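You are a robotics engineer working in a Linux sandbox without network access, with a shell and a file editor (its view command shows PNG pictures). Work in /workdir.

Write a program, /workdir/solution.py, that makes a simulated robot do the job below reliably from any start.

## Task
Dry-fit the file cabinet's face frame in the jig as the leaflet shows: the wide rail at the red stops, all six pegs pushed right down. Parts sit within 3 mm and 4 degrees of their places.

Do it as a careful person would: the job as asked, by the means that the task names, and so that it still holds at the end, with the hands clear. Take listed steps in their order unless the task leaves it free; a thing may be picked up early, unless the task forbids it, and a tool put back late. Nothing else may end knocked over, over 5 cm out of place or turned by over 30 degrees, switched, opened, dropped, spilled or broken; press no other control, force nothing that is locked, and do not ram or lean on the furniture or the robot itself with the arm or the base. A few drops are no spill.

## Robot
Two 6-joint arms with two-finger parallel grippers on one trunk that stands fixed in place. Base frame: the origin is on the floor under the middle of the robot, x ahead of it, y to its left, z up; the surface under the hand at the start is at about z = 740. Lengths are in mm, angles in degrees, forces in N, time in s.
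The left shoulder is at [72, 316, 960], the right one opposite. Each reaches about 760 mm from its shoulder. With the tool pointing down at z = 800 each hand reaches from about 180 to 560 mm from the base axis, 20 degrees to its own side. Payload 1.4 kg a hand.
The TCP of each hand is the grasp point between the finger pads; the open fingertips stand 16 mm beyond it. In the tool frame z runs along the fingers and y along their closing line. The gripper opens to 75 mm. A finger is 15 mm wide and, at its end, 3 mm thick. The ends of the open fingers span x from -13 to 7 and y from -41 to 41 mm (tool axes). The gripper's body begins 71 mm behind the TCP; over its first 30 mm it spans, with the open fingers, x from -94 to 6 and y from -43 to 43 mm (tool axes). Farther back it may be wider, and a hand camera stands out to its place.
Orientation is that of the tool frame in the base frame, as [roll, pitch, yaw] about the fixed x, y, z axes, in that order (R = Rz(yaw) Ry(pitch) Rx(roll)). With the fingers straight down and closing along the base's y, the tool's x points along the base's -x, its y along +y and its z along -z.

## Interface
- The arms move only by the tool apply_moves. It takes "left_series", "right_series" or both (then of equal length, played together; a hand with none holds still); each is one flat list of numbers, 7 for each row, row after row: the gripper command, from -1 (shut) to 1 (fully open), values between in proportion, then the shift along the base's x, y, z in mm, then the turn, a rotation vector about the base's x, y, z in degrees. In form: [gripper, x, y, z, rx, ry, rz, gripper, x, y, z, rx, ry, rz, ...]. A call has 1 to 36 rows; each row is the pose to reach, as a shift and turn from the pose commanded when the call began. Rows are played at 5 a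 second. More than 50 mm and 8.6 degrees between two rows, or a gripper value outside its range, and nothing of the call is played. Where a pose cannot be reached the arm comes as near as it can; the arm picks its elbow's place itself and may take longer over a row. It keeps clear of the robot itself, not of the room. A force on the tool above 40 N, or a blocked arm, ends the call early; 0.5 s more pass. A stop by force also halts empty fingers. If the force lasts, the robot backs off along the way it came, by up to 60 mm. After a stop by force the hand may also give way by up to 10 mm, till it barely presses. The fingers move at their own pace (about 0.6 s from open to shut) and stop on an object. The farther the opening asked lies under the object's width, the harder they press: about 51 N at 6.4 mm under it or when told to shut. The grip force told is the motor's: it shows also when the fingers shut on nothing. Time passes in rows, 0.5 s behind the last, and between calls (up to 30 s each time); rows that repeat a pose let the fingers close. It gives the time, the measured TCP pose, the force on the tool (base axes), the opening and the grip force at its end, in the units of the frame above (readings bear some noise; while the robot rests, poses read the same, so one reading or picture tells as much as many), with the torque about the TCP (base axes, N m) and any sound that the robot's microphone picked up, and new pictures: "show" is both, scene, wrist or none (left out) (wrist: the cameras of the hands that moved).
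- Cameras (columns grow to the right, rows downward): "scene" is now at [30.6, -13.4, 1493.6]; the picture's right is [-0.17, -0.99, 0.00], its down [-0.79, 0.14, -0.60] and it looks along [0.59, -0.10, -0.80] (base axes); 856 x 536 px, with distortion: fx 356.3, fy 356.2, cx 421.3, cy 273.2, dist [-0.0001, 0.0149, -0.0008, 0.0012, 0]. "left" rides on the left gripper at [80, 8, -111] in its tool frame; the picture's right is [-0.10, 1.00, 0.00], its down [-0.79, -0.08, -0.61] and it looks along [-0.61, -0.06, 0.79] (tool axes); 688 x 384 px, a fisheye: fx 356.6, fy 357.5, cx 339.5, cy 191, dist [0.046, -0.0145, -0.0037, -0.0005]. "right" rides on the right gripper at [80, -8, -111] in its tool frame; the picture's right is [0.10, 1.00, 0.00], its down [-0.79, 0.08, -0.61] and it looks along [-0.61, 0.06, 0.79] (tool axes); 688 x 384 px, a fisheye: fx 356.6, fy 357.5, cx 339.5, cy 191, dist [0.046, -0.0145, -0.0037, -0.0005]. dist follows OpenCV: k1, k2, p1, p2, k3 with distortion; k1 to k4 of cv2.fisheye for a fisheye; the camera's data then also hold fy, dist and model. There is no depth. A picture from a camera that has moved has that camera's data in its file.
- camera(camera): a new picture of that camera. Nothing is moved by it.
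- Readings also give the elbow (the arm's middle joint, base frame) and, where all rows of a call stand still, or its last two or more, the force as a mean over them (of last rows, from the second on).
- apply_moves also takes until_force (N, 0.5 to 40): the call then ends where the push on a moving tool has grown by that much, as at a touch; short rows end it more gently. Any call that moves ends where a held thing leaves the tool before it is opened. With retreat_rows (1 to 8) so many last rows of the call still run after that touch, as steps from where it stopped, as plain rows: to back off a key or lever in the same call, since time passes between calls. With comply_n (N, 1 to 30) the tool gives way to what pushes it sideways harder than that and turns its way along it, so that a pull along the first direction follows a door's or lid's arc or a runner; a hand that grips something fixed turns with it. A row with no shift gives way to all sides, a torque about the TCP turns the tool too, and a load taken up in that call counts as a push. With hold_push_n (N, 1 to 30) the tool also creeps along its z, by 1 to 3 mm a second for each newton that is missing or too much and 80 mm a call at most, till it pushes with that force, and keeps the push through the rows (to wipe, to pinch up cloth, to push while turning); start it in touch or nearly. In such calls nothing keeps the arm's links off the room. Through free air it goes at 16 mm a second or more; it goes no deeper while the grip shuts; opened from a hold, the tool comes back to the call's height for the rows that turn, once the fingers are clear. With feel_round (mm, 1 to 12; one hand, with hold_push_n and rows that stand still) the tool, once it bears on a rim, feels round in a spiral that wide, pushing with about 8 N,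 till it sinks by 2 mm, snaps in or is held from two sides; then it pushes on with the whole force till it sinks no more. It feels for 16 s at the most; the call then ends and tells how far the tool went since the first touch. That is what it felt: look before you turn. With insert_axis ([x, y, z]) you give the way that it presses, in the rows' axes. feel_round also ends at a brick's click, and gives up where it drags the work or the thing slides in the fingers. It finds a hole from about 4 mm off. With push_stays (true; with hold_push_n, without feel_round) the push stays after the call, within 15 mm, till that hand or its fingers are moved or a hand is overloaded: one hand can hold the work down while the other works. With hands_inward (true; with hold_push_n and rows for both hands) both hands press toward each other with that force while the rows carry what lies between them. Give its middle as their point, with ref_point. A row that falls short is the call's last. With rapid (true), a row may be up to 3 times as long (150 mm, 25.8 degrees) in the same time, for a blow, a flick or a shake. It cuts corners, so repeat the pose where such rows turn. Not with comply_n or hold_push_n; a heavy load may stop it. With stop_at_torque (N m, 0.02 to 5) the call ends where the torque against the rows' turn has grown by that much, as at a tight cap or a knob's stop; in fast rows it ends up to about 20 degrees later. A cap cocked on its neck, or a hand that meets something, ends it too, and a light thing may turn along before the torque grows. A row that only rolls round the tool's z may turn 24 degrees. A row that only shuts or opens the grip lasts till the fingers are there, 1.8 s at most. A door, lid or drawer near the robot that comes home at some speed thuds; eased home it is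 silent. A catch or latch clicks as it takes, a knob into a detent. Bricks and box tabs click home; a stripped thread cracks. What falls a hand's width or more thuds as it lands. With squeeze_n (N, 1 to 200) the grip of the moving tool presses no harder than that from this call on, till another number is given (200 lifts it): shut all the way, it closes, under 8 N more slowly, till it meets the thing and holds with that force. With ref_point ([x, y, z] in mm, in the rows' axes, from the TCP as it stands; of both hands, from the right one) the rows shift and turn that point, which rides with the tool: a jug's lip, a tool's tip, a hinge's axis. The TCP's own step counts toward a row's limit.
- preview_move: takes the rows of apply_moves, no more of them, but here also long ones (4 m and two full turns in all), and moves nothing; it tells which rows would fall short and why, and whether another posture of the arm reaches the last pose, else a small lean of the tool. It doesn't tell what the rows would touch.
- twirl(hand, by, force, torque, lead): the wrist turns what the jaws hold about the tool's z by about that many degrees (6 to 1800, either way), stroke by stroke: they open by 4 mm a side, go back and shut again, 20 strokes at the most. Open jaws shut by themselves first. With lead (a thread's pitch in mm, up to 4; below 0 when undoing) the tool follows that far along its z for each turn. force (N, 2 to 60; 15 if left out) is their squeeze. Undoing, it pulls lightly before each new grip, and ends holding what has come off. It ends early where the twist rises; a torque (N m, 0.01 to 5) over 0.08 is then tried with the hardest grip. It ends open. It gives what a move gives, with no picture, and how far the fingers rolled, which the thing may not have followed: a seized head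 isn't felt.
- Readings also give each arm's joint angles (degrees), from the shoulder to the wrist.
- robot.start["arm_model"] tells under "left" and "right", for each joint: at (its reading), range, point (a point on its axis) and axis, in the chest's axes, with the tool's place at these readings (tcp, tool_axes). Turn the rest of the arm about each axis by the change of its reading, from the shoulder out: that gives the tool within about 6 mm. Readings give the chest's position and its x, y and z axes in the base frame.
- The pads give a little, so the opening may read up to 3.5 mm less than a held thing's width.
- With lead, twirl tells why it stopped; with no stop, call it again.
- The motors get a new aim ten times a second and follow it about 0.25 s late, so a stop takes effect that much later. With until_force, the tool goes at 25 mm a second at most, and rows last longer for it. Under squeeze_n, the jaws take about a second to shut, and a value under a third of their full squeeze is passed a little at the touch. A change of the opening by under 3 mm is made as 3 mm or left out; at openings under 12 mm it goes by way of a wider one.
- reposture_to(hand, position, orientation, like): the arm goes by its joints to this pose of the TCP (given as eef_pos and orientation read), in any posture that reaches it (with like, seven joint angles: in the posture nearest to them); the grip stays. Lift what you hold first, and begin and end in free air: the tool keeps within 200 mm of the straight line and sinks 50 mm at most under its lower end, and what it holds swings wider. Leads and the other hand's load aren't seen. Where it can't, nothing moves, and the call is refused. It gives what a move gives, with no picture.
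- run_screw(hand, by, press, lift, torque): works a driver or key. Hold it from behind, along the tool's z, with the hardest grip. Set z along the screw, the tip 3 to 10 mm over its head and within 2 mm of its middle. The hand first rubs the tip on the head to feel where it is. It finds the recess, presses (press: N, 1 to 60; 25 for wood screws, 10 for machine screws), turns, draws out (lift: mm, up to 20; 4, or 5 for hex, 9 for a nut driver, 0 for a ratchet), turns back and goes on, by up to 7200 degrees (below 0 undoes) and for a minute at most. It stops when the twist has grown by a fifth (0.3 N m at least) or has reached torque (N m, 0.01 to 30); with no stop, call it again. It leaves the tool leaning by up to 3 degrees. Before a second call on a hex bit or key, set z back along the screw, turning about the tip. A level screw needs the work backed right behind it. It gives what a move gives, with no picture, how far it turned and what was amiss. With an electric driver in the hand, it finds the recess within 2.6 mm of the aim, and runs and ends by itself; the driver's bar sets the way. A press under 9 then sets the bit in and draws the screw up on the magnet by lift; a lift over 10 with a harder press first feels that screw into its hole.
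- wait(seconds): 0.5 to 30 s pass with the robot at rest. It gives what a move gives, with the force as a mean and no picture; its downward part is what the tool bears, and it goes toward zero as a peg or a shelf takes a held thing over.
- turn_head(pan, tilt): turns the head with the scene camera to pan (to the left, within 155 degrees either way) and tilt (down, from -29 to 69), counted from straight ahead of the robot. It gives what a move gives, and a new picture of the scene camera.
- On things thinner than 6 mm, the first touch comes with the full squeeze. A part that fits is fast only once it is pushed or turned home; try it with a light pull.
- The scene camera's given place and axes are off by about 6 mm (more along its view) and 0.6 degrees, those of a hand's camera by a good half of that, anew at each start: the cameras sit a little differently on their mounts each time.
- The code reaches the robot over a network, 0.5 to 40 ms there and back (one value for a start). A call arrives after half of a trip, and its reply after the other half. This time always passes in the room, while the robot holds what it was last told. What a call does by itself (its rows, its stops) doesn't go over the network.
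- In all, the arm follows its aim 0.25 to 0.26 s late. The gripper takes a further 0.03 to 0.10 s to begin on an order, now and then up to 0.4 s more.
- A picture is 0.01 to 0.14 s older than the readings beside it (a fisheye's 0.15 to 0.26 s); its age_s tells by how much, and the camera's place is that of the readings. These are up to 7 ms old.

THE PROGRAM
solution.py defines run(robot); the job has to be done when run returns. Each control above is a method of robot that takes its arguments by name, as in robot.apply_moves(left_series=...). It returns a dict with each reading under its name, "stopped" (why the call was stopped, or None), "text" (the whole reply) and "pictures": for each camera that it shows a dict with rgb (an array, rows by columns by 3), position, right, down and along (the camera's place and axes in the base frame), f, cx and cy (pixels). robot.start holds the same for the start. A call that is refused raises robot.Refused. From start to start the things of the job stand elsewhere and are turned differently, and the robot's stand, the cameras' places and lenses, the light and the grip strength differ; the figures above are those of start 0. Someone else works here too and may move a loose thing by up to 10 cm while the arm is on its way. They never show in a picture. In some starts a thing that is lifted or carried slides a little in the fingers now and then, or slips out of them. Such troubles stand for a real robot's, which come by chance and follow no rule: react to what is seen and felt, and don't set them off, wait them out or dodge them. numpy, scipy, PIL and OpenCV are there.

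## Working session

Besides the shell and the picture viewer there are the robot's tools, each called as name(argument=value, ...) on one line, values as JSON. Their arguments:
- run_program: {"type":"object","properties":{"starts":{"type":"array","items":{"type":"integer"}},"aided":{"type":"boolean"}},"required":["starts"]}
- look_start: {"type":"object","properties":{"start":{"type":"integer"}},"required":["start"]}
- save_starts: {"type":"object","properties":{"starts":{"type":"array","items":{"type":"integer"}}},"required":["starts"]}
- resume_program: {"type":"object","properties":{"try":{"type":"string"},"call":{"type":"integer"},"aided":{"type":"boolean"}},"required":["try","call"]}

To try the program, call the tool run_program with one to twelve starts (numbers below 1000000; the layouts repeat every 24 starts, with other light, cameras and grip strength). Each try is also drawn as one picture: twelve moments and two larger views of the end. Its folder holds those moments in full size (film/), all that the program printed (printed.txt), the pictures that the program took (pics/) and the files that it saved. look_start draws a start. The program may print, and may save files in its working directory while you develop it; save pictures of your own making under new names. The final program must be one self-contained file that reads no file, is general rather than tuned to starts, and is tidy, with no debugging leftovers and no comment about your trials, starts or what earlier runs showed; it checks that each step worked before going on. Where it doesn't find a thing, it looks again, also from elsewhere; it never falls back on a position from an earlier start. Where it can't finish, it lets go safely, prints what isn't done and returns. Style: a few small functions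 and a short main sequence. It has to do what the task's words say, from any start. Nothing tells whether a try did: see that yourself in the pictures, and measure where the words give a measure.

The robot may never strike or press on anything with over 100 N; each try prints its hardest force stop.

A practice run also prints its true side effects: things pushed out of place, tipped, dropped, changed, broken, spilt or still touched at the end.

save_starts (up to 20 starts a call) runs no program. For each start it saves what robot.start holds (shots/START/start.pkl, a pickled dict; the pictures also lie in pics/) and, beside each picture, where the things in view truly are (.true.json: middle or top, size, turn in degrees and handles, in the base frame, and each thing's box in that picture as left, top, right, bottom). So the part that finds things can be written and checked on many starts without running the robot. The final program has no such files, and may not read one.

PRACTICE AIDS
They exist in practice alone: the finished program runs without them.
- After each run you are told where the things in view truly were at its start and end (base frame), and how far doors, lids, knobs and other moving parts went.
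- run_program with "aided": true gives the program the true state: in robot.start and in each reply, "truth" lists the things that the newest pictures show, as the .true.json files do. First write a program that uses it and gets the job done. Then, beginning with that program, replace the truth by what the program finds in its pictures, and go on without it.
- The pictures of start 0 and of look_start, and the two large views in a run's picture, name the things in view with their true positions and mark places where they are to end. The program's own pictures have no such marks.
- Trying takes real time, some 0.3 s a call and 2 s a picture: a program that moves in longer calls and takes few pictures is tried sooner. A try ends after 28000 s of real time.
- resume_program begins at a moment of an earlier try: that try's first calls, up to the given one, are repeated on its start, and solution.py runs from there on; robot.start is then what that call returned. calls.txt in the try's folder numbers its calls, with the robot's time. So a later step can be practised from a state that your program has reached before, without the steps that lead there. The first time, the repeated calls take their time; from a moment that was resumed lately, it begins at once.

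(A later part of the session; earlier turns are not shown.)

```bash
cd /workdir; ls -la . src dev; wc -l src/*.py; cat src/a_geom.py src/b_shapes.py
```

```text
.:
total 44
drwxr-xr-x  9 agent agent 4096 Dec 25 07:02 .
drwxr-xr-x 22 root  root  4096 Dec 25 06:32 ..
drwxr-xr-x  3 agent agent 4096 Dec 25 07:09 dev
drwxr-xr-x  2 agent agent 4096 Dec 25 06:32 pics
drwxr-xr-x 22 agent agent 4096 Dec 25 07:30 runs
drwxr-xr-x 26 agent agent 4096 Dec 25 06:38 shots
-rw-r--r--  1 agent agent 1906 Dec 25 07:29 solution.py
drwxr-xr-x  2 agent agent 4096 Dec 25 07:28 src
drwxr-xr-x  3 agent agent 4096 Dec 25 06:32 start0
drwxr-xr-x  2 agent agent 4096 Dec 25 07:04 v

dev:
total 29520
drwxr-xr-x 3 agent agent     4096 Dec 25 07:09 .
drwxr-xr-x 9 agent agent     4096 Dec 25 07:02 ..
drwxr-xr-x 2 agent agent     4096 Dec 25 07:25 __pycache__
-rw-r--r-- 1 agent agent 15068977 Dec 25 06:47 ba.pkl
-rw-r--r-- 1 agent agent     3040 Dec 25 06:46 ba.py
-rw-r--r-- 1 agent agent     2957 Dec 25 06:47 ba2.py
-rw-r--r-- 1 agent agent      987 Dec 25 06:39 cam.py
-rw-r--r-- 1 agent agent 15067939 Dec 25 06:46 cams0.pkl
-rw-r--r-- 1 agent agent     1603 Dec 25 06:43 exp.py
-rw-r--r-- 1 agent agent     3589 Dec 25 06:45 geo.py
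-rw-r--r-- 1 agent agent     1915 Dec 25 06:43 kin.py
-rw-r--r-- 1 agent agent     2938 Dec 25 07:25 lib.py
-rw-r--r-- 1 agent agent      956 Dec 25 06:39 mont.py
-rw-r--r-- 1 agent agent      640 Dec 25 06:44 sheet.py
-rw-r--r-- 1 agent agent    39388 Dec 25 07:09 wfits.pkl

src:
total 60
drwxr-xr-x 2 agent agent  4096 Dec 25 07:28 .
drwxr-xr-x 9 agent agent  4096 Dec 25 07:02 ..
-rw-r--r-- 1 agent agent  5149 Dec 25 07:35 a_geom.py
-rw-r--r-- 1 agent agent  7633 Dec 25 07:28 b_shapes.py
-rw-r--r-- 1 agent agent 10522 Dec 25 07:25 c_fit.py
-rw-r--r-- 1 agent agent  8576 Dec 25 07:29 d_find.py
-rw-r--r-- 1 agent agent  5241 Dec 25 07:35 e_hand.py
-rw-r--r-- 1 agent agent  3037 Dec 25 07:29 f_bench.py
  114 src/a_geom.py
  155 src/b_shapes.py
  193 src/c_fit.py
  159 src/d_find.py
  105 src/e_hand.py
   61 src/f_bench.py
  787 total
"""Dry-fit the face frame in its jig: two stiles, the wide rail, two narrow rails, six pegs.

The known shapes are fitted to the edges in the pictures. That places the parts, and it tells
where each hand truly is, which the soft joints do not. Lengths in mm, angles in degrees.
"""
import itertools

import cv2
import numpy as np
from scipy.ndimage import gaussian_filter1d
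from scipy.optimize import linprog
from scipy.spatial.transform import Rotation

TABLE = 740.0
SIDE = {"left": 1, "right": -1}
UP = np.array([0.0, 0.0, 1.0])
inv, norm = np.linalg.inv, np.linalg.norm


class Trouble(Exception):
    """A step did not go as expected."""


# ---------------------------------------------------------------- poses and kinematics

def pose(x=0.0, y=0.0, z=0.0, yaw=0.0, pitch=0.0, roll=0.0):
    """4 x 4 pose(s); the arguments broadcast."""
    x, y, z, *angles = np.broadcast_arrays(x, y, z, roll, pitch, yaw)
    (cr, cp, cy), (sr, sp, sy) = np.cos(np.radians(angles)), np.sin(np.radians(angles))
    rows = [cy * cp, cy * sp * sr - sy * cr, cy * sp * cr + sy * sr, x,
            sy * cp, sy * sp * sr + cy * cr, sy * sp * cr - cy * sr, y,
            -sp, cp * sr, cp * cr, z, 0 * x, 0 * x, 0 * x, 0 * x + 1]
    return np.stack(rows, -1).reshape(x.shape + (4, 4))


def apply(frame, points):
    """Points (n, 3) of a frame, or of a stack of frames, in the outer axes."""
    return np.asarray(points, float) @ np.swapaxes(frame[..., :3, :3], -1, -2) + frame[..., None, :3, 3]


def twist(start, end):
    """Shift and rotation vector that lead from one pose to another."""
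    turn = Rotation.from_matrix(end[..., :3, :3] @ np.swapaxes(start[..., :3, :3], -1, -2))
    return np.concatenate([end[..., :3, 3] - start[..., :3, 3], turn.as_rotvec(degrees=True)], -1)


def twisted(frame, change, pivot=None):
    """Pose(s) shifted, and turned about the pivot (their own origin if none is given)."""
    change = np.asarray(change, float)
    pivot = frame[..., :3, 3] if pivot is None else pivot
    turn = Rotation.from_rotvec(change[..., 3:].reshape(-1, 3), degrees=True).as_matrix().reshape(change.shape[:-1] + (3, 3))
    move = pose(*np.moveaxis(pivot + change[..., :3] - (turn @ pivot[..., None])[..., 0], -1, 0))
    move[..., :3, :3] = turn
    return move @ frame


def raised(frame, height):
    return pose(z=height) @ frame


def in_steps(frames, shift, turn):
    """The poses after the first along straight lines through the frames, at most so far apart."""
    steps = []
    for start, end in itertools.pairwise(frames):
        way = twist(start, end)
        count = int(max(norm(way[:3]) / shift, norm(way[3:]) / turn)) + 1
        steps.append(twisted(start, np.outer(np.arange(1, count + 1) / count, way)))
    return np.concatenate(steps)


def yaw_of(frame):
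    return np.degrees(np.arctan2(frame[..., 1, 0], frame[..., 0, 0]))


def tool_pose(x=0.0, y=0.0, z=0.0, heading=0.0, tilt=0.0):
    """Fingers down and swung by tilt toward the heading, which is where the hand's camera looks."""
    return pose(x, y, z, heading, 180.0 - np.asarray(tilt))


def joint_angles(side, tool):
    """Joint angles (..., 6) of an arm for tool poses, and the stretch from shoulder to wrist."""
    wrist = apply(tool, [[-44, 0, -166.3]])[..., 0, :] - [60, 300 * side, 960]
    bearing = np.arctan2(wrist[..., 1], wrist[..., 0])
    cos, sin = np.cos(bearing)[..., None], np.sin(bearing)[..., None]
    out = cos * tool[..., 0, :3] + sin * tool[..., 1, :3]
    across = cos * tool[..., 1, :3] - sin * tool[..., 0, :3]
    pitch = np.arctan2(out[..., 2], tool[..., 2, 2]) % (2 * np.pi)
    r = np.hypot(wrist[..., 0], wrist[..., 1]) - 20 - 74.05 * np.sin(pitch)
    z = wrist[..., 2] - 74.05 * np.cos(pitch)
    upper, fore, stretch = 264, np.hypot(245, 60), np.hypot(r, z)
    bend = np.arccos(np.clip((stretch ** 2 - upper ** 2 - fore ** 2) / (2 * upper * fore), -1, 1))
    shoulder = np.arctan2(r, z) - np.arctan2(fore * np.sin(bend), upper + fore * np.cos(bend))
    elbow = bend + np.arctan2(60, 245)
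    q = [-side * bearing, shoulder, elbow, pitch - shoulder - elbow,
         np.pi / 2 + side * np.arcsin(np.clip(across[..., 2], -1, 1)),
         -side * np.arctan2(across[..., 0], across[..., 1])]
    return np.degrees(np.stack(q, -1)), stretch


def joint_frames(side, q):
    """The frame behind each of the six joints, and that of the TCP."""
    q = np.moveaxis(q, -1, 0)
    links = [pose(60, 300 * side, 960, yaw=-side * q[0]), pose(20, pitch=q[1]), pose(z=264, pitch=q[2]),
             pose(-60, 0, 245, pitch=q[3]), pose(z=74.05, roll=side * (90 - q[4])), pose(yaw=-side * q[5]),
             pose(44, 0, 166.3)]
    return list(itertools.accumulate(links, np.matmul))


def jacobian(side, q):
    """The twist of the tool for one degree of each joint."""
    *frames, tool = joint_frames(side, q)
    axes = [sign * frame[..., :3, k] for frame, sign, k in zip(frames, (-side, 1, 1, 1, -side, -side), (2, 1, 1, 1, 0, 2))]
    shifts = [np.radians(np.cross(axis, tool[..., :3, 3] - frame[..., :3, 3])) for axis, frame in zip(axes, frames)]
    return np.concatenate([np.stack(shifts, -1), np.stack(axes, -1)], -2)


# ---------------------------------------------------------------- shapes

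BOARD, STOP, THICK = 12.5, 7.0, 19.0
LAP = THICK / 2
PEG_RADIUS, PEG_LENGTH = 6.0, 40.0
STILE_X = 181.0
STILE_STEPS = (-245, -233.6, -182.4, 81.2, 120.4, 194.5, 233.7, 245)
RAIL_Y = (208.0, -100.8, -214.1)
HOLDER_X = np.arange(-105.0, 106, 42)


def line(start, end, spacing=6.0):
    """Samples of a straight edge: rows of point, step along it and weight, which is less on long edges."""
    way = np.subtract(end, start)
    count, weight = max(2, round(norm(way) / spacing)), np.sqrt(40 / max(norm(way), 40))
    share = (np.arange(count) + 1.0) / (count + 1)
    return np.c_[start + share[:, None] * way, np.tile([*way / count, weight], (count, 1))]


def ring(x, y, z, radius, start=0.0, span=360.0, count=14):
    """Samples of a level circle or arc."""
    angle = np.radians(start + span * (np.arange(count) + 0.5) / count)
    cos, sin, step = np.cos(angle), np.sin(angle), radius * np.radians(span) / count
    return np.c_[x + radius * cos, y + radius * sin, np.full(count, z), -step * sin, step * cos, np.tile([0, 1], (count, 1))]


def outline(x0, x1, y0, y1, z, spacing=6.0):
    corners = [(x0, y0, z), (x1, y0, z), (x1, y1, z), (x0, y1, z)]
    return [line(corners[k - 1], corners[k], spacing) for k in range(4)]


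class Body:
    """A rigid thing: boxes (x0, x1, y0, y1, z0, z1) that it fills and samples of its edges."""

    def __init__(self, name, boxes, edges, at=None):
        self.name, self.pose = name, at
        self.low, self.high = np.array(boxes, float)[:, 0::2], np.array(boxes, float)[:, 1::2]
        self.samples = np.vstack(edges)
        self.width = 2 * self.high[0, 1]

    def edges(self, eye):
        return self.samples

    def hides(self, eye, points):
        """Which of the points are hidden from the eye by this body."""
        back = inv(self.pose)
        eye = apply(back, [eye])[0]
        way = apply(back, points) - eye + 1e-9
        first, second = (self.low[:, None] + 0.2 - eye) / way, (self.high[:, None] - 0.2 - eye) / way
        enter, leave = np.minimum(first, second).max(2), np.maximum(first, second).min(2)
        return ((enter < leave) & (enter < 1) & (leave > 0)).any(0)

    def distance(self, points):
        """How far the points (..., 3) are from this body; negative inside."""
        local = (points - self.pose[:3, 3]) @ self.pose[:3, :3]
        gaps = np.abs(local[..., None, :] - (self.low + self.high) / 2) - (self.high - self.low) / 2
        return (norm(np.maximum(gaps, 0), axis=-1) + np.minimum(gaps.max(-1), 0)).min(-1)


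class Peg(Body):
    """A peg; its origin is its middle, its z its axis."""

    def __init__(self, at):
        half, side = PEG_LENGTH / 2, 0.7 * PEG_RADIUS
        super().__init__("peg", [(-side, side, -side, side, -half, half)], [np.zeros((0, 7))], at)
        self.width = 2 * PEG_RADIUS

    def edges(self, eye):
        x, y, z = apply(inv(self.pose), [eye])[0]
        half, bearing = PEG_LENGTH / 2, np.degrees(np.arctan2(y, x))
        edges = []
        for sign in (1, -1):
            flank = np.radians(bearing) + sign * np.arccos(min(1, PEG_RADIUS / np.hypot(x, y)))
            u, v = PEG_RADIUS * np.cos(flank), PEG_RADIUS * np.sin(flank)
            edges.append(line((u, v, 1 - half), (u, v, half - 1), 2.0))
            faces_eye = sign * z > half
            edges.append(ring(0, 0, sign * (half - 0.5), PEG_RADIUS - 0.4, bearing - 70 + 180 * faces_eye, 140, 9))
        return np.vstack(edges)

    def distance(self, points):
        local = (points - self.pose[:3, 3]) @ self.pose[:3, :3]
        return np.maximum(np.hypot(local[..., 0], local[..., 1]) - PEG_RADIUS, np.abs(local[..., 2]) - PEG_LENGTH / 2)


def make_jig():
    """Origin on the board's top; the red stops are toward +y."""
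    boxes = [(-221.3, 221.3, -271.5, 271.5, -BOARD, 0)]
    for sign in (1, -1):
        for x0, x1, spans in ((146, 161, ((123, 166.2), (-178.4, -135.2))), (201, 216, ((123, 166.2), (-178.4, -135.2))),
                              (151.4, 211, ((245.9, 267), (-267, -245.9)))):
            boxes += [(*sorted((sign * x0, sign * x1)), *span, 0, STOP) for span in spans]
    edges = [edge for k, box in enumerate(boxes) for z in box[4:] for edge in outline(*box[:4], z, 5 if k else 10)]
    edges += [ring(x, y, 0, 3.5, count=8) for x in (100, -100) for y in (255.3, -255.3)]
    return Body("jig", boxes, edges)


def make_stile():
    """Origin under its middle; the wide notch is toward -x."""
    boxes, edges = [(-245, 245, -19, 19, 0, LAP)], outline(-245, 245, -19, 19, 0)
    for k, (x0, x1) in enumerate(itertools.pairwise(STILE_STEPS)):
        edges += outline(x0, x1, -19, 19, LAP if k % 2 else THICK)
        boxes += [] if k % 2 else [(x0, x1, -19, 19, 0, THICK)]
    return Body("stile", boxes, edges + [ring(-y, 0, LAP, 6.2) for y in RAIL_Y])


def make_rail(name, width):
    """Origin under its middle; its laps face down."""
    half, shoulder = width / 2, 161.4
    edges = outline(-200, 200, -half, half, THICK) + outline(-shoulder, shoulder, -half, half, 0)
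    for sign in (1, -1):
        edges += outline(sign * shoulder, sign * 200, -half, half, LAP) + [ring(sign * STILE_X, 0, THICK, 6.15)]
    return Body(name, [(-200, 200, -half, half, LAP, THICK), (-shoulder, shoulder, -half, half, 0, THICK)], edges)


def make_bars():
    return [make_stile(), make_stile(), make_rail("wide rail", 50), make_rail("narrow rail", 38), make_rail("narrow rail", 38)]


def make_holder():
    """The block that the pegs come in; origin under its middle."""
    edges = outline(-130, 130, -18, 18, 0) + outline(-130, 130, -18, 18, 20)
    return Body("holder", [(-130, 130, -18, 18, 0, 20)], edges + [ring(x, 0, 20, 6.5, count=10) for x in HOLDER_X])


def make_plate():
    """The plate that the robot's arms stand on."""
    edges = [line((162.6, -432, 860), (162.6, 432, 860), 12)] + [line((110, y, 860), (162.6, y, 860)) for y in (432, -432)]
    return Body("plate", [(-200, 162.6, -432, 432, 795, 860)], edges, pose())


def finger_outlines(opening):
    """Each finger's outline in the tool's axes: up its far inner edge, down its near outer one."""
    corners = np.array([(-62, 0.8, -66), (-35.8, 0.8, -25.5), (-16.1, 0.8, 5.2), (-5.9, 0.8, 16), (6, 0.8, 16),
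                        (6, 3, 16), (6.3, 7.6, -12), (6.3, 19.7, -40.5), (6.3, 30, -62), (6.3, 30, -80)])
    return [(corners + [0, opening / 2, 0]) * [1, sign, 1] for sign in (1, -1)]


def make_fingers(opening, at):
    edges = [line(corners[k], corners[k + 1], 2.0) for corners in finger_outlines(opening) for k in (1, 2, 4, 5, 6)]
    return Body("fingers", [(-94, 6, -43, 43, -101, -71)], edges, at)


def gripper_points(opening):
    """Points on the skin of a gripper, its camera and its wrist, in the tool's axes."""
    near = np.array([(6, 3, 16), (6, 8, -12), (6, 20, -40), (6, 30, -62), (6, 30, -80)])
    far = np.array([(-6, 3, 16), (-16, 5, 5), (-55, 20, -40), (-94, 30, -62), (-94, 30, -80)])
    edges = [line(a * [1, thick, 1], b * [1, thick, 1], 4 + 12 * (a[2] < -20))[:, :3] for thick in (0, 1)
             for side in (near, far) for a, b in itertools.pairwise(side)]
    finger = np.vstack(edges + [near, far, [(x, 0, 16) for x in (-6, 6)]]) + [0, opening / 2, 0]
    rest = outline(-94, 6, -48, 48, -66, 25) + outline(-94, 6, -48, 48, -101, 25) + [line((6, 0, -110), (74, 0, -110), 20)]
    rest += [ring(-44, 0, z, 36, count=10) for z in (-130, -166, -205)]
    camera = list(itertools.product((74, 102), (-22, 0, 22), (-134, -106)))
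    return np.vstack([finger, finger * [1, -1, 1], np.vstack(rest)[:, :3], camera])
```

```bash
cd /workdir; cat src/c_fit.py src/d_find.py
```

```text
# ---------------------------------------------------------------- fitting shapes to pictures

class View:
    """A picture with its lens and its pose (x to the right, y down, z along the view)."""

    def __init__(self, picture):
        self.rgb, self.fisheye = picture["rgb"], picture["model"] == "fisheye"
        self.tone = np.sqrt(self.rgb.astype(np.float32) + 8)
        self.focal, self.centre = np.array([picture["f"], picture["fy"]]), np.array([picture["cx"], picture["cy"]])
        self.lens = np.array(picture["dist"], float)
        self.pose = np.eye(4)
        self.pose[:3, :3] = Rotation.from_matrix(np.c_[picture["right"], picture["down"], picture["along"]]).as_matrix()
        self.pose[:3, 3] = picture["position"]
        self.clear = np.ones(self.rgb.shape[:2], np.float32)

    def project(self, points):
        """Pixels of points (..., 3); those behind the camera land far outside."""
        x, y, z = np.moveaxis((points - self.pose[:3, 3]) @ self.pose[:3, :3], -1, 0)
        k = self.lens
        if self.fisheye:
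            off = np.hypot(x, y) + 1e-9
            angle = np.minimum(np.arctan2(off, z), 1.3)
            scale = angle * np.polyval([*k[3::-1], 1], angle ** 2) / off
            return np.stack([x * scale, y * scale], -1) * self.focal + self.centre
        x, y = x / np.maximum(z, 1), y / np.maximum(z, 1)
        r2 = np.minimum(x * x + y * y, 9)
        scale = np.polyval([k[4], k[1], k[0], 1], r2) + 2 * (k[2] * y + k[3] * x)
        return np.stack([x * scale + k[3] * r2, y * scale + k[2] * r2], -1) * self.focal + self.centre

    def sees(self, points, bodies):
        """Which of the points (n, 3) show in the picture."""
        shown = sample(self.clear, self.project(points)) > 0.99
        for body in bodies:
            shown[shown] = ~body.hides(self.pose[:3, 3], points[shown])
        return shown

    def fill(self, image, corners, value, margin=1):
        """Fill in an image what a flat shape with these corners covers."""
        border = np.vstack([line(corners[k - 1], corners[k], 3.0) for k in range(len(corners))])[:, :3]
        border = [np.int32(self.project(border).round())]
        cv2.polylines(cv2.fillPoly(image, border, value), border, True, value, margin)

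    def paint(self, image, body, value):
        """Fill in an image what the top of a body covers."""
        (x0, y0, _), (x1, y1, z) = body.low[0], body.high.max(0)
        self.fill(image, apply(body.pose, [(x0, y0, z), (x1, y0, z), (x1, y1, z), (x0, y1, z)]), value)

    def mask_gripper(self, tool, opening):
        """Leave out of the picture what the hand's own fingers and their rack cover."""
        shapes = [[(7, -70, -65), (7, 70, -65), (7, 70, -130), (7, -70, -130)]]
        for corners in finger_outlines(opening):
            root = corners[-1] * [1, 0, 1] + corners[0] * [0, 1, 0]
            shapes += [[*corners[:5], root], [*corners[4:], root]]
        for shape in shapes:
            self.fill(self.clear, apply(tool, shape), 0, 5)

    def mask_arm(self, hand):
        """Leave out of the scene camera's picture what an arm covers."""
        joints = np.array(joint_frames(hand.side, joint_angles(hand.side, hand.read)[0]))[:6, :3, 3]
        arm = np.vstack([line(a, b, 15)[:, :3] for a, b in itertools.pairwise(joints[1:])])
        for points, radius in ((arm, 55), (apply(hand.pose, gripper_points(hand.opening)), 5)):
            for point, pixel in zip(points, self.project(points)):
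                reach = radius * self.focal[0] / norm(point - self.pose[:3, 3])
                cv2.circle(self.clear, np.int32(pixel).tolist(), round(reach), 0, -1)
        skin = gripper_points(hand.opening)
        for part in (skin[:, 0] < 7) & (skin[:, 2] < -60), (skin[:, 0] > 0) & (skin[:, 2] < -100), \
                (skin[:, 2] > -63) & (skin[:, 1] > 0), (skin[:, 2] > -63) & (skin[:, 1] < 0):
            cv2.fillConvexPoly(self.clear, cv2.convexHull(np.int32(self.project(apply(hand.pose, skin[part])))), 0)


def sample(image, pixels, how=cv2.INTER_LINEAR):
    """An image's values at pixels (..., 2); zero outside."""
    count = pixels.size // 2
    rows = np.resize(pixels.astype(np.float32), (count // 256 + 1, 256, 2))
    values = cv2.remap(image, rows, None, how)
    return values.reshape(-1, *image.shape[2:])[:count].reshape(pixels.shape[:-1] + image.shape[2:])


class Slack:
    """Things that may lie off together: by basis @ x (a twist about the pivot), x unit normal."""

    def __init__(self, things, basis, pivot=None):
        self.things, self.basis = things, np.array(basis, float)
        self.pivot = things[0].pose[:3, 3].copy() if pivot is None else pivot
        self.x, self.spread = np.zeros(self.basis.shape[1]), np.eye(self.basis.shape[1])

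    def step(self, dx):
        self.x = self.x + dx
        for thing in self.things:
            thing.pose = twisted(thing.pose, self.basis @ dx, self.pivot)


def own_slack(thing, sigmas, frame=None):
    """Slack of one thing along and about its own axes, or those of a frame."""
    frame = thing.pose if frame is None else frame
    basis = np.kron(np.eye(2), frame[:3, :3]) * sigmas
    return Slack([thing], basis[:, np.nonzero(sigmas)[0]], frame[:3, 3].copy())


def edge_profiles(view, bodies, others, slacks, reach):
    """For each visible edge sample: the contrast across it up to reach pixels to each side, the
    pixels it moves by for each unknown, its weight, and the number of its body."""
    eye = view.pose[:3, 3]
    local = [body.edges(eye) for body in bodies]
    owner = np.repeat(np.arange(len(bodies)), [len(edges) for edges in local])
    points = np.vstack([apply(body.pose, edges[:, :3]) for body, edges in zip(bodies, local)])
    steps = np.vstack([edges[:, 3:6] @ body.pose[:3, :3].T for body, edges in zip(bodies, local)])
    shown = view.sees(points, [*bodies, *others])
    points, steps, owner, weight = points[shown], steps[shown], owner[shown], np.vstack(local)[shown, 6]
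    pixels = view.project(points)
    rates = (view.project(points[:, None] + 0.01 * np.eye(3)) - pixels[:, None]) * 100
    along = np.einsum("nk,nkp->np", steps, rates)
    length = norm(along, axis=1) + 1e-9
    along /= length[:, None]
    across = along[:, ::-1] * [-1, 1]
    track = pixels[:, None] + across[:, None] * np.arange(-reach - 2, reach + 2.1, 0.5)[:, None]
    tone = sum(sample(view.tone, track + k * along[:, None], cv2.INTER_CUBIC) for k in (-1.3, 0, 1.3)) / 3
    contrast = 2 * norm(gaussian_filter1d(tone, 1.3, 1, order=1), axis=2)
    usable = sample(view.clear, track) > 0.99
    contrast = contrast[:, 4:-4] * (usable[:, :-8] & usable[:, 8:])
    rate, columns = np.einsum("np,nkp->nk", across, rates), [np.zeros((len(points), 0))]
    for slack in slacks:
        sign = np.array([body in slack.things for body in bodies])[owner] - float(view in slack.things)
        columns.append(sign[:, None] * np.c_[rate, np.radians(np.cross(points - slack.pivot, rate))] @ slack.basis)
    return contrast, np.hstack(columns), weight * np.minimum(1, length / 5), owner


def all_profiles(views, *details):
    return [np.concatenate(part) for part in zip(*(edge_profiles(view, *details) for view in views))]


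def nearest_edges(contrast, reach):
    """The offset in pixels of the best edge in each profile, and whether there is one."""
    offsets = np.arange(-reach, reach + 0.1, 0.5)
    peak = (contrast[:, 1:-1] >= contrast[:, :-2]) & (contrast[:, 1:-1] > contrast[:, 2:])
    best = (np.sqrt(contrast) * np.exp(-(offsets / reach) ** 2))[:, 1:-1] * peak
    k = best.argmax(1) + 1
    a, b, c = (contrast[np.arange(len(k)), k + d] for d in (-1, 0, 1))
    return offsets[k] + 0.25 * (a - c) / np.minimum(a - 2 * b + c, -1e-6), (b > 0.18) & peak.any(1)


def take_step(slacks, dx):
    for slack, part in zip(slacks, np.split(dx, np.cumsum([len(s.x) for s in slacks])[:-1])):
        slack.step(part)


def search(views, bodies, others, slacks, scale):
    """Coarse alignment: a cross-entropy search for the step that puts most samples on edges."""
    rng, reach = np.random.default_rng(0), 70
    contrast, rates, weight, _ = all_profiles(views, bodies, others, slacks, reach)
    x = np.concatenate([slack.x for slack in slacks])
    mean, spread = np.zeros(len(x)), np.eye(len(x)) * scale ** 2
    strength, rows = np.tanh(np.maximum(contrast - 0.1, 0) / 0.4), np.arange(len(weight))
    for _ in range(12):
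        blur = np.clip(0.4 * np.sqrt(np.einsum("nk,kl,nl->n", rates, spread, rates).sum() / (len(rows) + 1)), 0.8, 5)
        ridge = gaussian_filter1d(strength, 2 * blur, 1) - gaussian_filter1d(strength, 6 * blur, 1)
        tries = rng.multivariate_normal(mean, spread, 1000)
        index = np.clip(2 * (tries @ rates.T + reach) + 0.5, 0, 4 * reach).astype(int)
        score = ridge[rows, index] @ weight * blur - 0.25 * ((tries + x) ** 2).sum(1)
        best = tries[np.argsort(-score)[:40]]
        mean, spread = best.mean(0), 1.2 * np.atleast_2d(np.cov(best.T)) + 0.05 * spread
    take_step(slacks, mean)


def fit(views, bodies, slacks, coarse=1, others=()):
    """Move what has slack till the bodies' edges agree with the pictures; the others only hide them."""
    for k in range(coarse):
        search(views, bodies, others, slacks, 1 / (1 + k))
    for reach in (5, 4, 3, 3):
        contrast, rates, weight, _ = all_profiles(views, bodies, others, slacks, reach)
        offset, found = nearest_edges(contrast, reach)
        x = np.concatenate([slack.x for slack in slacks])
        dx = np.zeros(len(x))
        for _ in range(6):
            trust = weight * found / (1 + ((offset - rates @ dx) * 5 / reach) ** 2) ** 2
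            spread = inv((rates.T * trust) @ rates + np.eye(len(x)))
            dx = spread @ (rates.T @ (trust * offset) - x)
        take_step(slacks, dx)
    ends = np.cumsum([len(slack.x) for slack in slacks])
    for slack, end in zip(slacks, ends):
        slack.spread = spread[end - len(slack.x):end, end - len(slack.x):end]
    return agreement(views, bodies, others)


def agreement(views, bodies, others=()):
    """For each body: the share of its visible edges that the pictures show, and how much is visible."""
    contrast, _, weight, owner = all_profiles(views, bodies, others, [], 3)
    offset, found = nearest_edges(contrast, 3)
    seen = np.bincount(owner, weight, len(bodies))
    hits = np.bincount(owner, weight * found * (np.abs(offset) < 1), len(bodies))
    return {body: (hit / max(total, 1), total) for body, hit, total in zip(bodies, hits, seen)}


# ---------------------------------------------------------------- finding things

CELL = 3.0
GRID = np.moveaxis(np.mgrid[60:930:CELL, -810:810:CELL], 0, -1)


def colours(view):
    """Warmth (red over blue), redness (red and blue over green) and brightness of each pixel."""
    red, green, blue = np.moveaxis(np.log(cv2.GaussianBlur(view.rgb.astype(np.float32), (0, 0), 0.7) + 10), 2, 0)
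    return np.dstack([red - blue, red + blue - 2 * green, red])


def board_colour(view, jig, bodies):
    """The colour of the jig's board in this picture; all other colours are counted from it."""
    spots = apply(jig.pose, [(x, y, 0) for x in range(-140, 141, 20) for y in range(-260, 261, 20)])
    return np.median(sample(colours(view), view.project(spots[view.sees(spots, bodies)])), 0)


def from_above(view, image, z):
    """An image laid out on the grid at this height."""
    return sample(np.float32(image), view.project(np.dstack([GRID, np.full(GRID.shape[:2], z)])))


def find_jig(view, plate):
    """The jig, by its two red stops. Also sets the view's pose right."""
    red = np.uint8(from_above(view, colours(view)[..., 1] > 0.4, TABLE + BOARD + STOP) > 0.5)
    _, _, sizes, centres = cv2.connectedComponentsWithStats(red)
    spots = GRID[0, 0] + CELL * centres[1:, ::-1][sizes[1:, 4] > 25]
    told = view.pose
    for a, b in itertools.permutations(spots, 2):
        if abs(norm(a - b) - 2 * STILE_X) < 40:
            jig, view.pose = make_jig(), told
            jig.pose = pose(*(a + b) / 2, TABLE + BOARD, np.degrees(np.arctan2(*(a - b)[::-1]))) @ pose(y=-256.5)
            fit([view], [jig], [own_slack(jig, [10, 10, 0, 0, 0, 1.5])], 2, [plate])
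            slack = own_slack(view, [5, 5, 8, 0.5, 0.5, 0.5], jig.pose)
            if fit([view], [jig], [slack], 2, [plate])[jig][0] > 0.7:
                fit([view], [plate], [Slack([view, jig], np.diag([8, 0, 0, 0, 0, 0.5])[:, [0, 5]])], 2)
                return jig
    view.pose = told
    return None


def find_leaflet(view, jig):
    """The leaflet as an obstacle, by the lower corners of its white face; else all the room behind the jig."""
    warmth, _, light = np.moveaxis(colours(view) - view.tint, 2, 0)
    white = np.uint8(from_above(view, (light > 0.1) & (np.abs(warmth + 0.43) < 0.13), TABLE) > 0.5)
    _, labels, sizes, _ = cv2.connectedComponentsWithStats(white)
    at, half = jig.pose @ pose(235, z=-BOARD), 300
    for label in 1 + np.nonzero(sizes[1:, 4] > 500)[0]:
        cells = GRID[labels == label]
        a, b = (cells[np.argmax(cells @ way)] for way in ([-1, 0.3], [-1, -0.3]))
        if abs(norm(a - b) - 420) < 25 and abs(a[1] + b[1] - 2 * jig.pose[1, 3]) < 400:
            at, half = pose(*(a + b) / 2, TABLE, np.degrees(np.arctan2(*(a - b)[::-1])) - 90), norm(a - b) / 2 + 3
    return Body("leaflet", [(0, 200, -half, half, 0, 300)], [np.zeros((0, 7))], at @ pose(pitch=27))


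def best_oblongs(plan, length, width, count):
    """Poses of the oblongs of this size that stand out best in a plan of values from -1 to 1."""
    rows, columns = np.nonzero(cv2.blur(plan, (7, 7)) > 0.7)
    if not len(rows):
        return []
    inside = [(u * length / 2, v * width / 3, 0) for u in np.linspace(-0.97, 0.97, 21) for v in (-1, 1)]
    around = [(u * length / 2, v * (width / 2 + 6), 0) for u in np.linspace(-1, 1, 7) for v in (-1, 1)]
    around += [(u * (length / 2 + 6), 0, 0) for u in (-1, 1)]
    weights = np.r_[np.full(len(inside), 1 / len(inside)), np.full(len(around), -0.3 / len(around))]
    rng, found = np.random.default_rng(0), []

    def scores(guesses):
        cells = (apply(pose(*guesses.T[:2], 0, guesses[:, 2]), inside + around)[..., :2] - GRID[0, 0]) / CELL
        return sample(plan, cells[..., ::-1]) @ weights

    picks = rng.integers(len(rows), size=20000)
    guesses = np.c_[GRID[rows[picks], columns[picks]], rng.uniform(-90, 90, len(picks))]
    rated = scores(guesses)
    while len(found) < count and rated.max() > 0:
        best = guesses[rated.argmax()]
        for scale in (1, 0.5, 0.25, 0.12):
            near = pose(*best[:2], 0, best[2]) @ pose(*(rng.normal(size=(3, 400)) * scale * [[40], [5], [0]]))
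            near = np.vstack([best, np.c_[near[:, :2, 3], best[2] + rng.normal(size=400) * scale * 2]])
            best = near[scores(near).argmax()]
        found.append(pose(*best[:2], TABLE, best[2]))
        local = apply(inv(found[-1]), guesses * [1, 1, 0])
        rated[(np.abs(local[:, 0]) < length / 2) & (np.abs(local[:, 1]) < width / 2 + 5)] = 0
    return found


def find_bar(view, bar, known):
    """Set the pose of a bar, or of the holder, that lies somewhere apart from the known things."""
    warmth, redness, light = np.moveaxis(colours(view) - view.tint, 2, 0)
    if bar.name == "holder":
        wood = (np.abs(warmth) < 0.25) & (light < 0.05)
    else:
        wood = (warmth > -0.45) & (warmth + redness < -0.1) & (light > 0.05)
    values = np.where(wood, 1, -1).astype(np.int16)
    for body in known:
        if body.name != "jig" or bar.name == "holder":
            view.paint(values, body, 0)
    plan = from_above(view, values, TABLE + THICK + 3)
    best, starts = (0.68, None), best_oblongs(plan, 2 * bar.high[0, 0], bar.width, 5)
    for start, turn in itertools.product(starts, (0, 180) if bar.name == "stile" else (0,)):
        bar.pose = start @ pose(yaw=turn)
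        share = fit([view], [bar], [own_slack(bar, [12, 5, 0, 0, 0, 1])], 2, known)[bar][0]
        best = max(best, (share, bar.pose), key=lambda pair: pair[0])
    bar.pose = best[1]
    return best[0]


def floor_under(spots, bodies):
    """The height of what lies at each of these places (n, 2)."""
    floor = np.full(len(spots), TABLE)
    for body in bodies:
        local = apply(inv(body.pose), np.c_[spots, np.full(len(spots), body.pose[2, 3])])
        for low, high in zip(body.low, body.high):
            inside = ((local[:, :2] > low[:2]) & (local[:, :2] < high[:2])).all(1)
            floor[inside] = np.maximum(floor[inside], body.pose[2, 3] + high[2])
    return floor


def peg_marks(view):
    """1 where a picture has the pegs' colour, -1 where it has not, 0 where it cannot tell."""
    warmth, redness, _ = np.moveaxis(colours(view) - view.tint, 2, 0)
    walnut = (warmth > -0.3) & (cv2.blur(redness, (3, 3)) > 0.085) & (cv2.dilate(redness, np.ones((5, 5))) < 0.4)
    return np.where(walnut, 1, -1).astype(np.float32) * view.clear


def find_pegs(views, known, sockets, where):
    """Pegs that stand in the sockets (poses), or stand or lie at the grid's cells that are marked."""
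    marks, spots, found = [peg_marks(view) for view in views], GRID[where], []
    seeds = [sample(mark, view.project(np.c_[spots, np.full(len(spots), TABLE + z)])) > 0.5
             for view, mark in zip(views, marks) for z in (6, 20, 38)]
    spots = spots[np.any(seeds, 0)]
    floor = floor_under(spots, known)
    lying = pose(*spots.T[..., None], floor[:, None] + PEG_RADIUS, np.arange(0, 180, 15), 90).reshape(-1, 4, 4)
    standing = pose(*spots.T, floor + PEG_LENGTH / 2)[floor < TABLE + BOARD + 1]
    guesses = np.concatenate([sockets, standing, lying])
    liking = np.repeat([0.2, 0.1, 0], [len(sockets), len(standing), len(lying)])
    axes = apply(guesses, [(0, 0, z) for z in np.linspace(-17, 17, 6)])
    likely = sum(sample(mark, view.project(axes[:, 2:5])) for view, mark in zip(views, marks)).sum(1) > 0
    guesses, liking, axes = guesses[likely], liking[likely], axes[likely]
    pixels = [view.project(axes) for view in views]
    shown = [view.sees(axes.reshape(-1, 3), known).reshape(axes.shape[:2]) for view in views]
    while len(guesses):
        score = sum(sample(*pair) * seen for *pair, seen in zip(marks, pixels, shown)).sum(1) / (sum(shown).sum(1) + 3)
        best = np.argmax(score + liking)
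        if score[best] + liking[best] < 0.35:
            break
        peg = Peg(guesses[best])
        upright = peg.pose[2, 2] > 0.5
        slack = own_slack(peg, [2.5, 2.5, 0.5, 0, 0, 0 if upright else 8], pose(*peg.pose[:3, 3]))
        share, amount = fit(views, [peg], [slack], 1, known + found)[peg]
        if share > 0.6 and amount > 4:
            found.append(peg)
            for view, mark in zip(views, marks):
                for across in ([7, 0, 0], [0, 7, 0], [5, 5, 0], [5, -5, 0]):
                    view.fill(mark, apply(peg.pose, [[1], [-1], [-1], [1]] * np.array(across) + [[0, 0, 21]] * np.array([[1], [1], [-1], [-1]])), 0)
        liking[norm(guesses[:, :2, 3] - guesses[best, :2, 3], axis=1) < (10 if found[-1:] == [peg] else 5)] = -9
    return found
```

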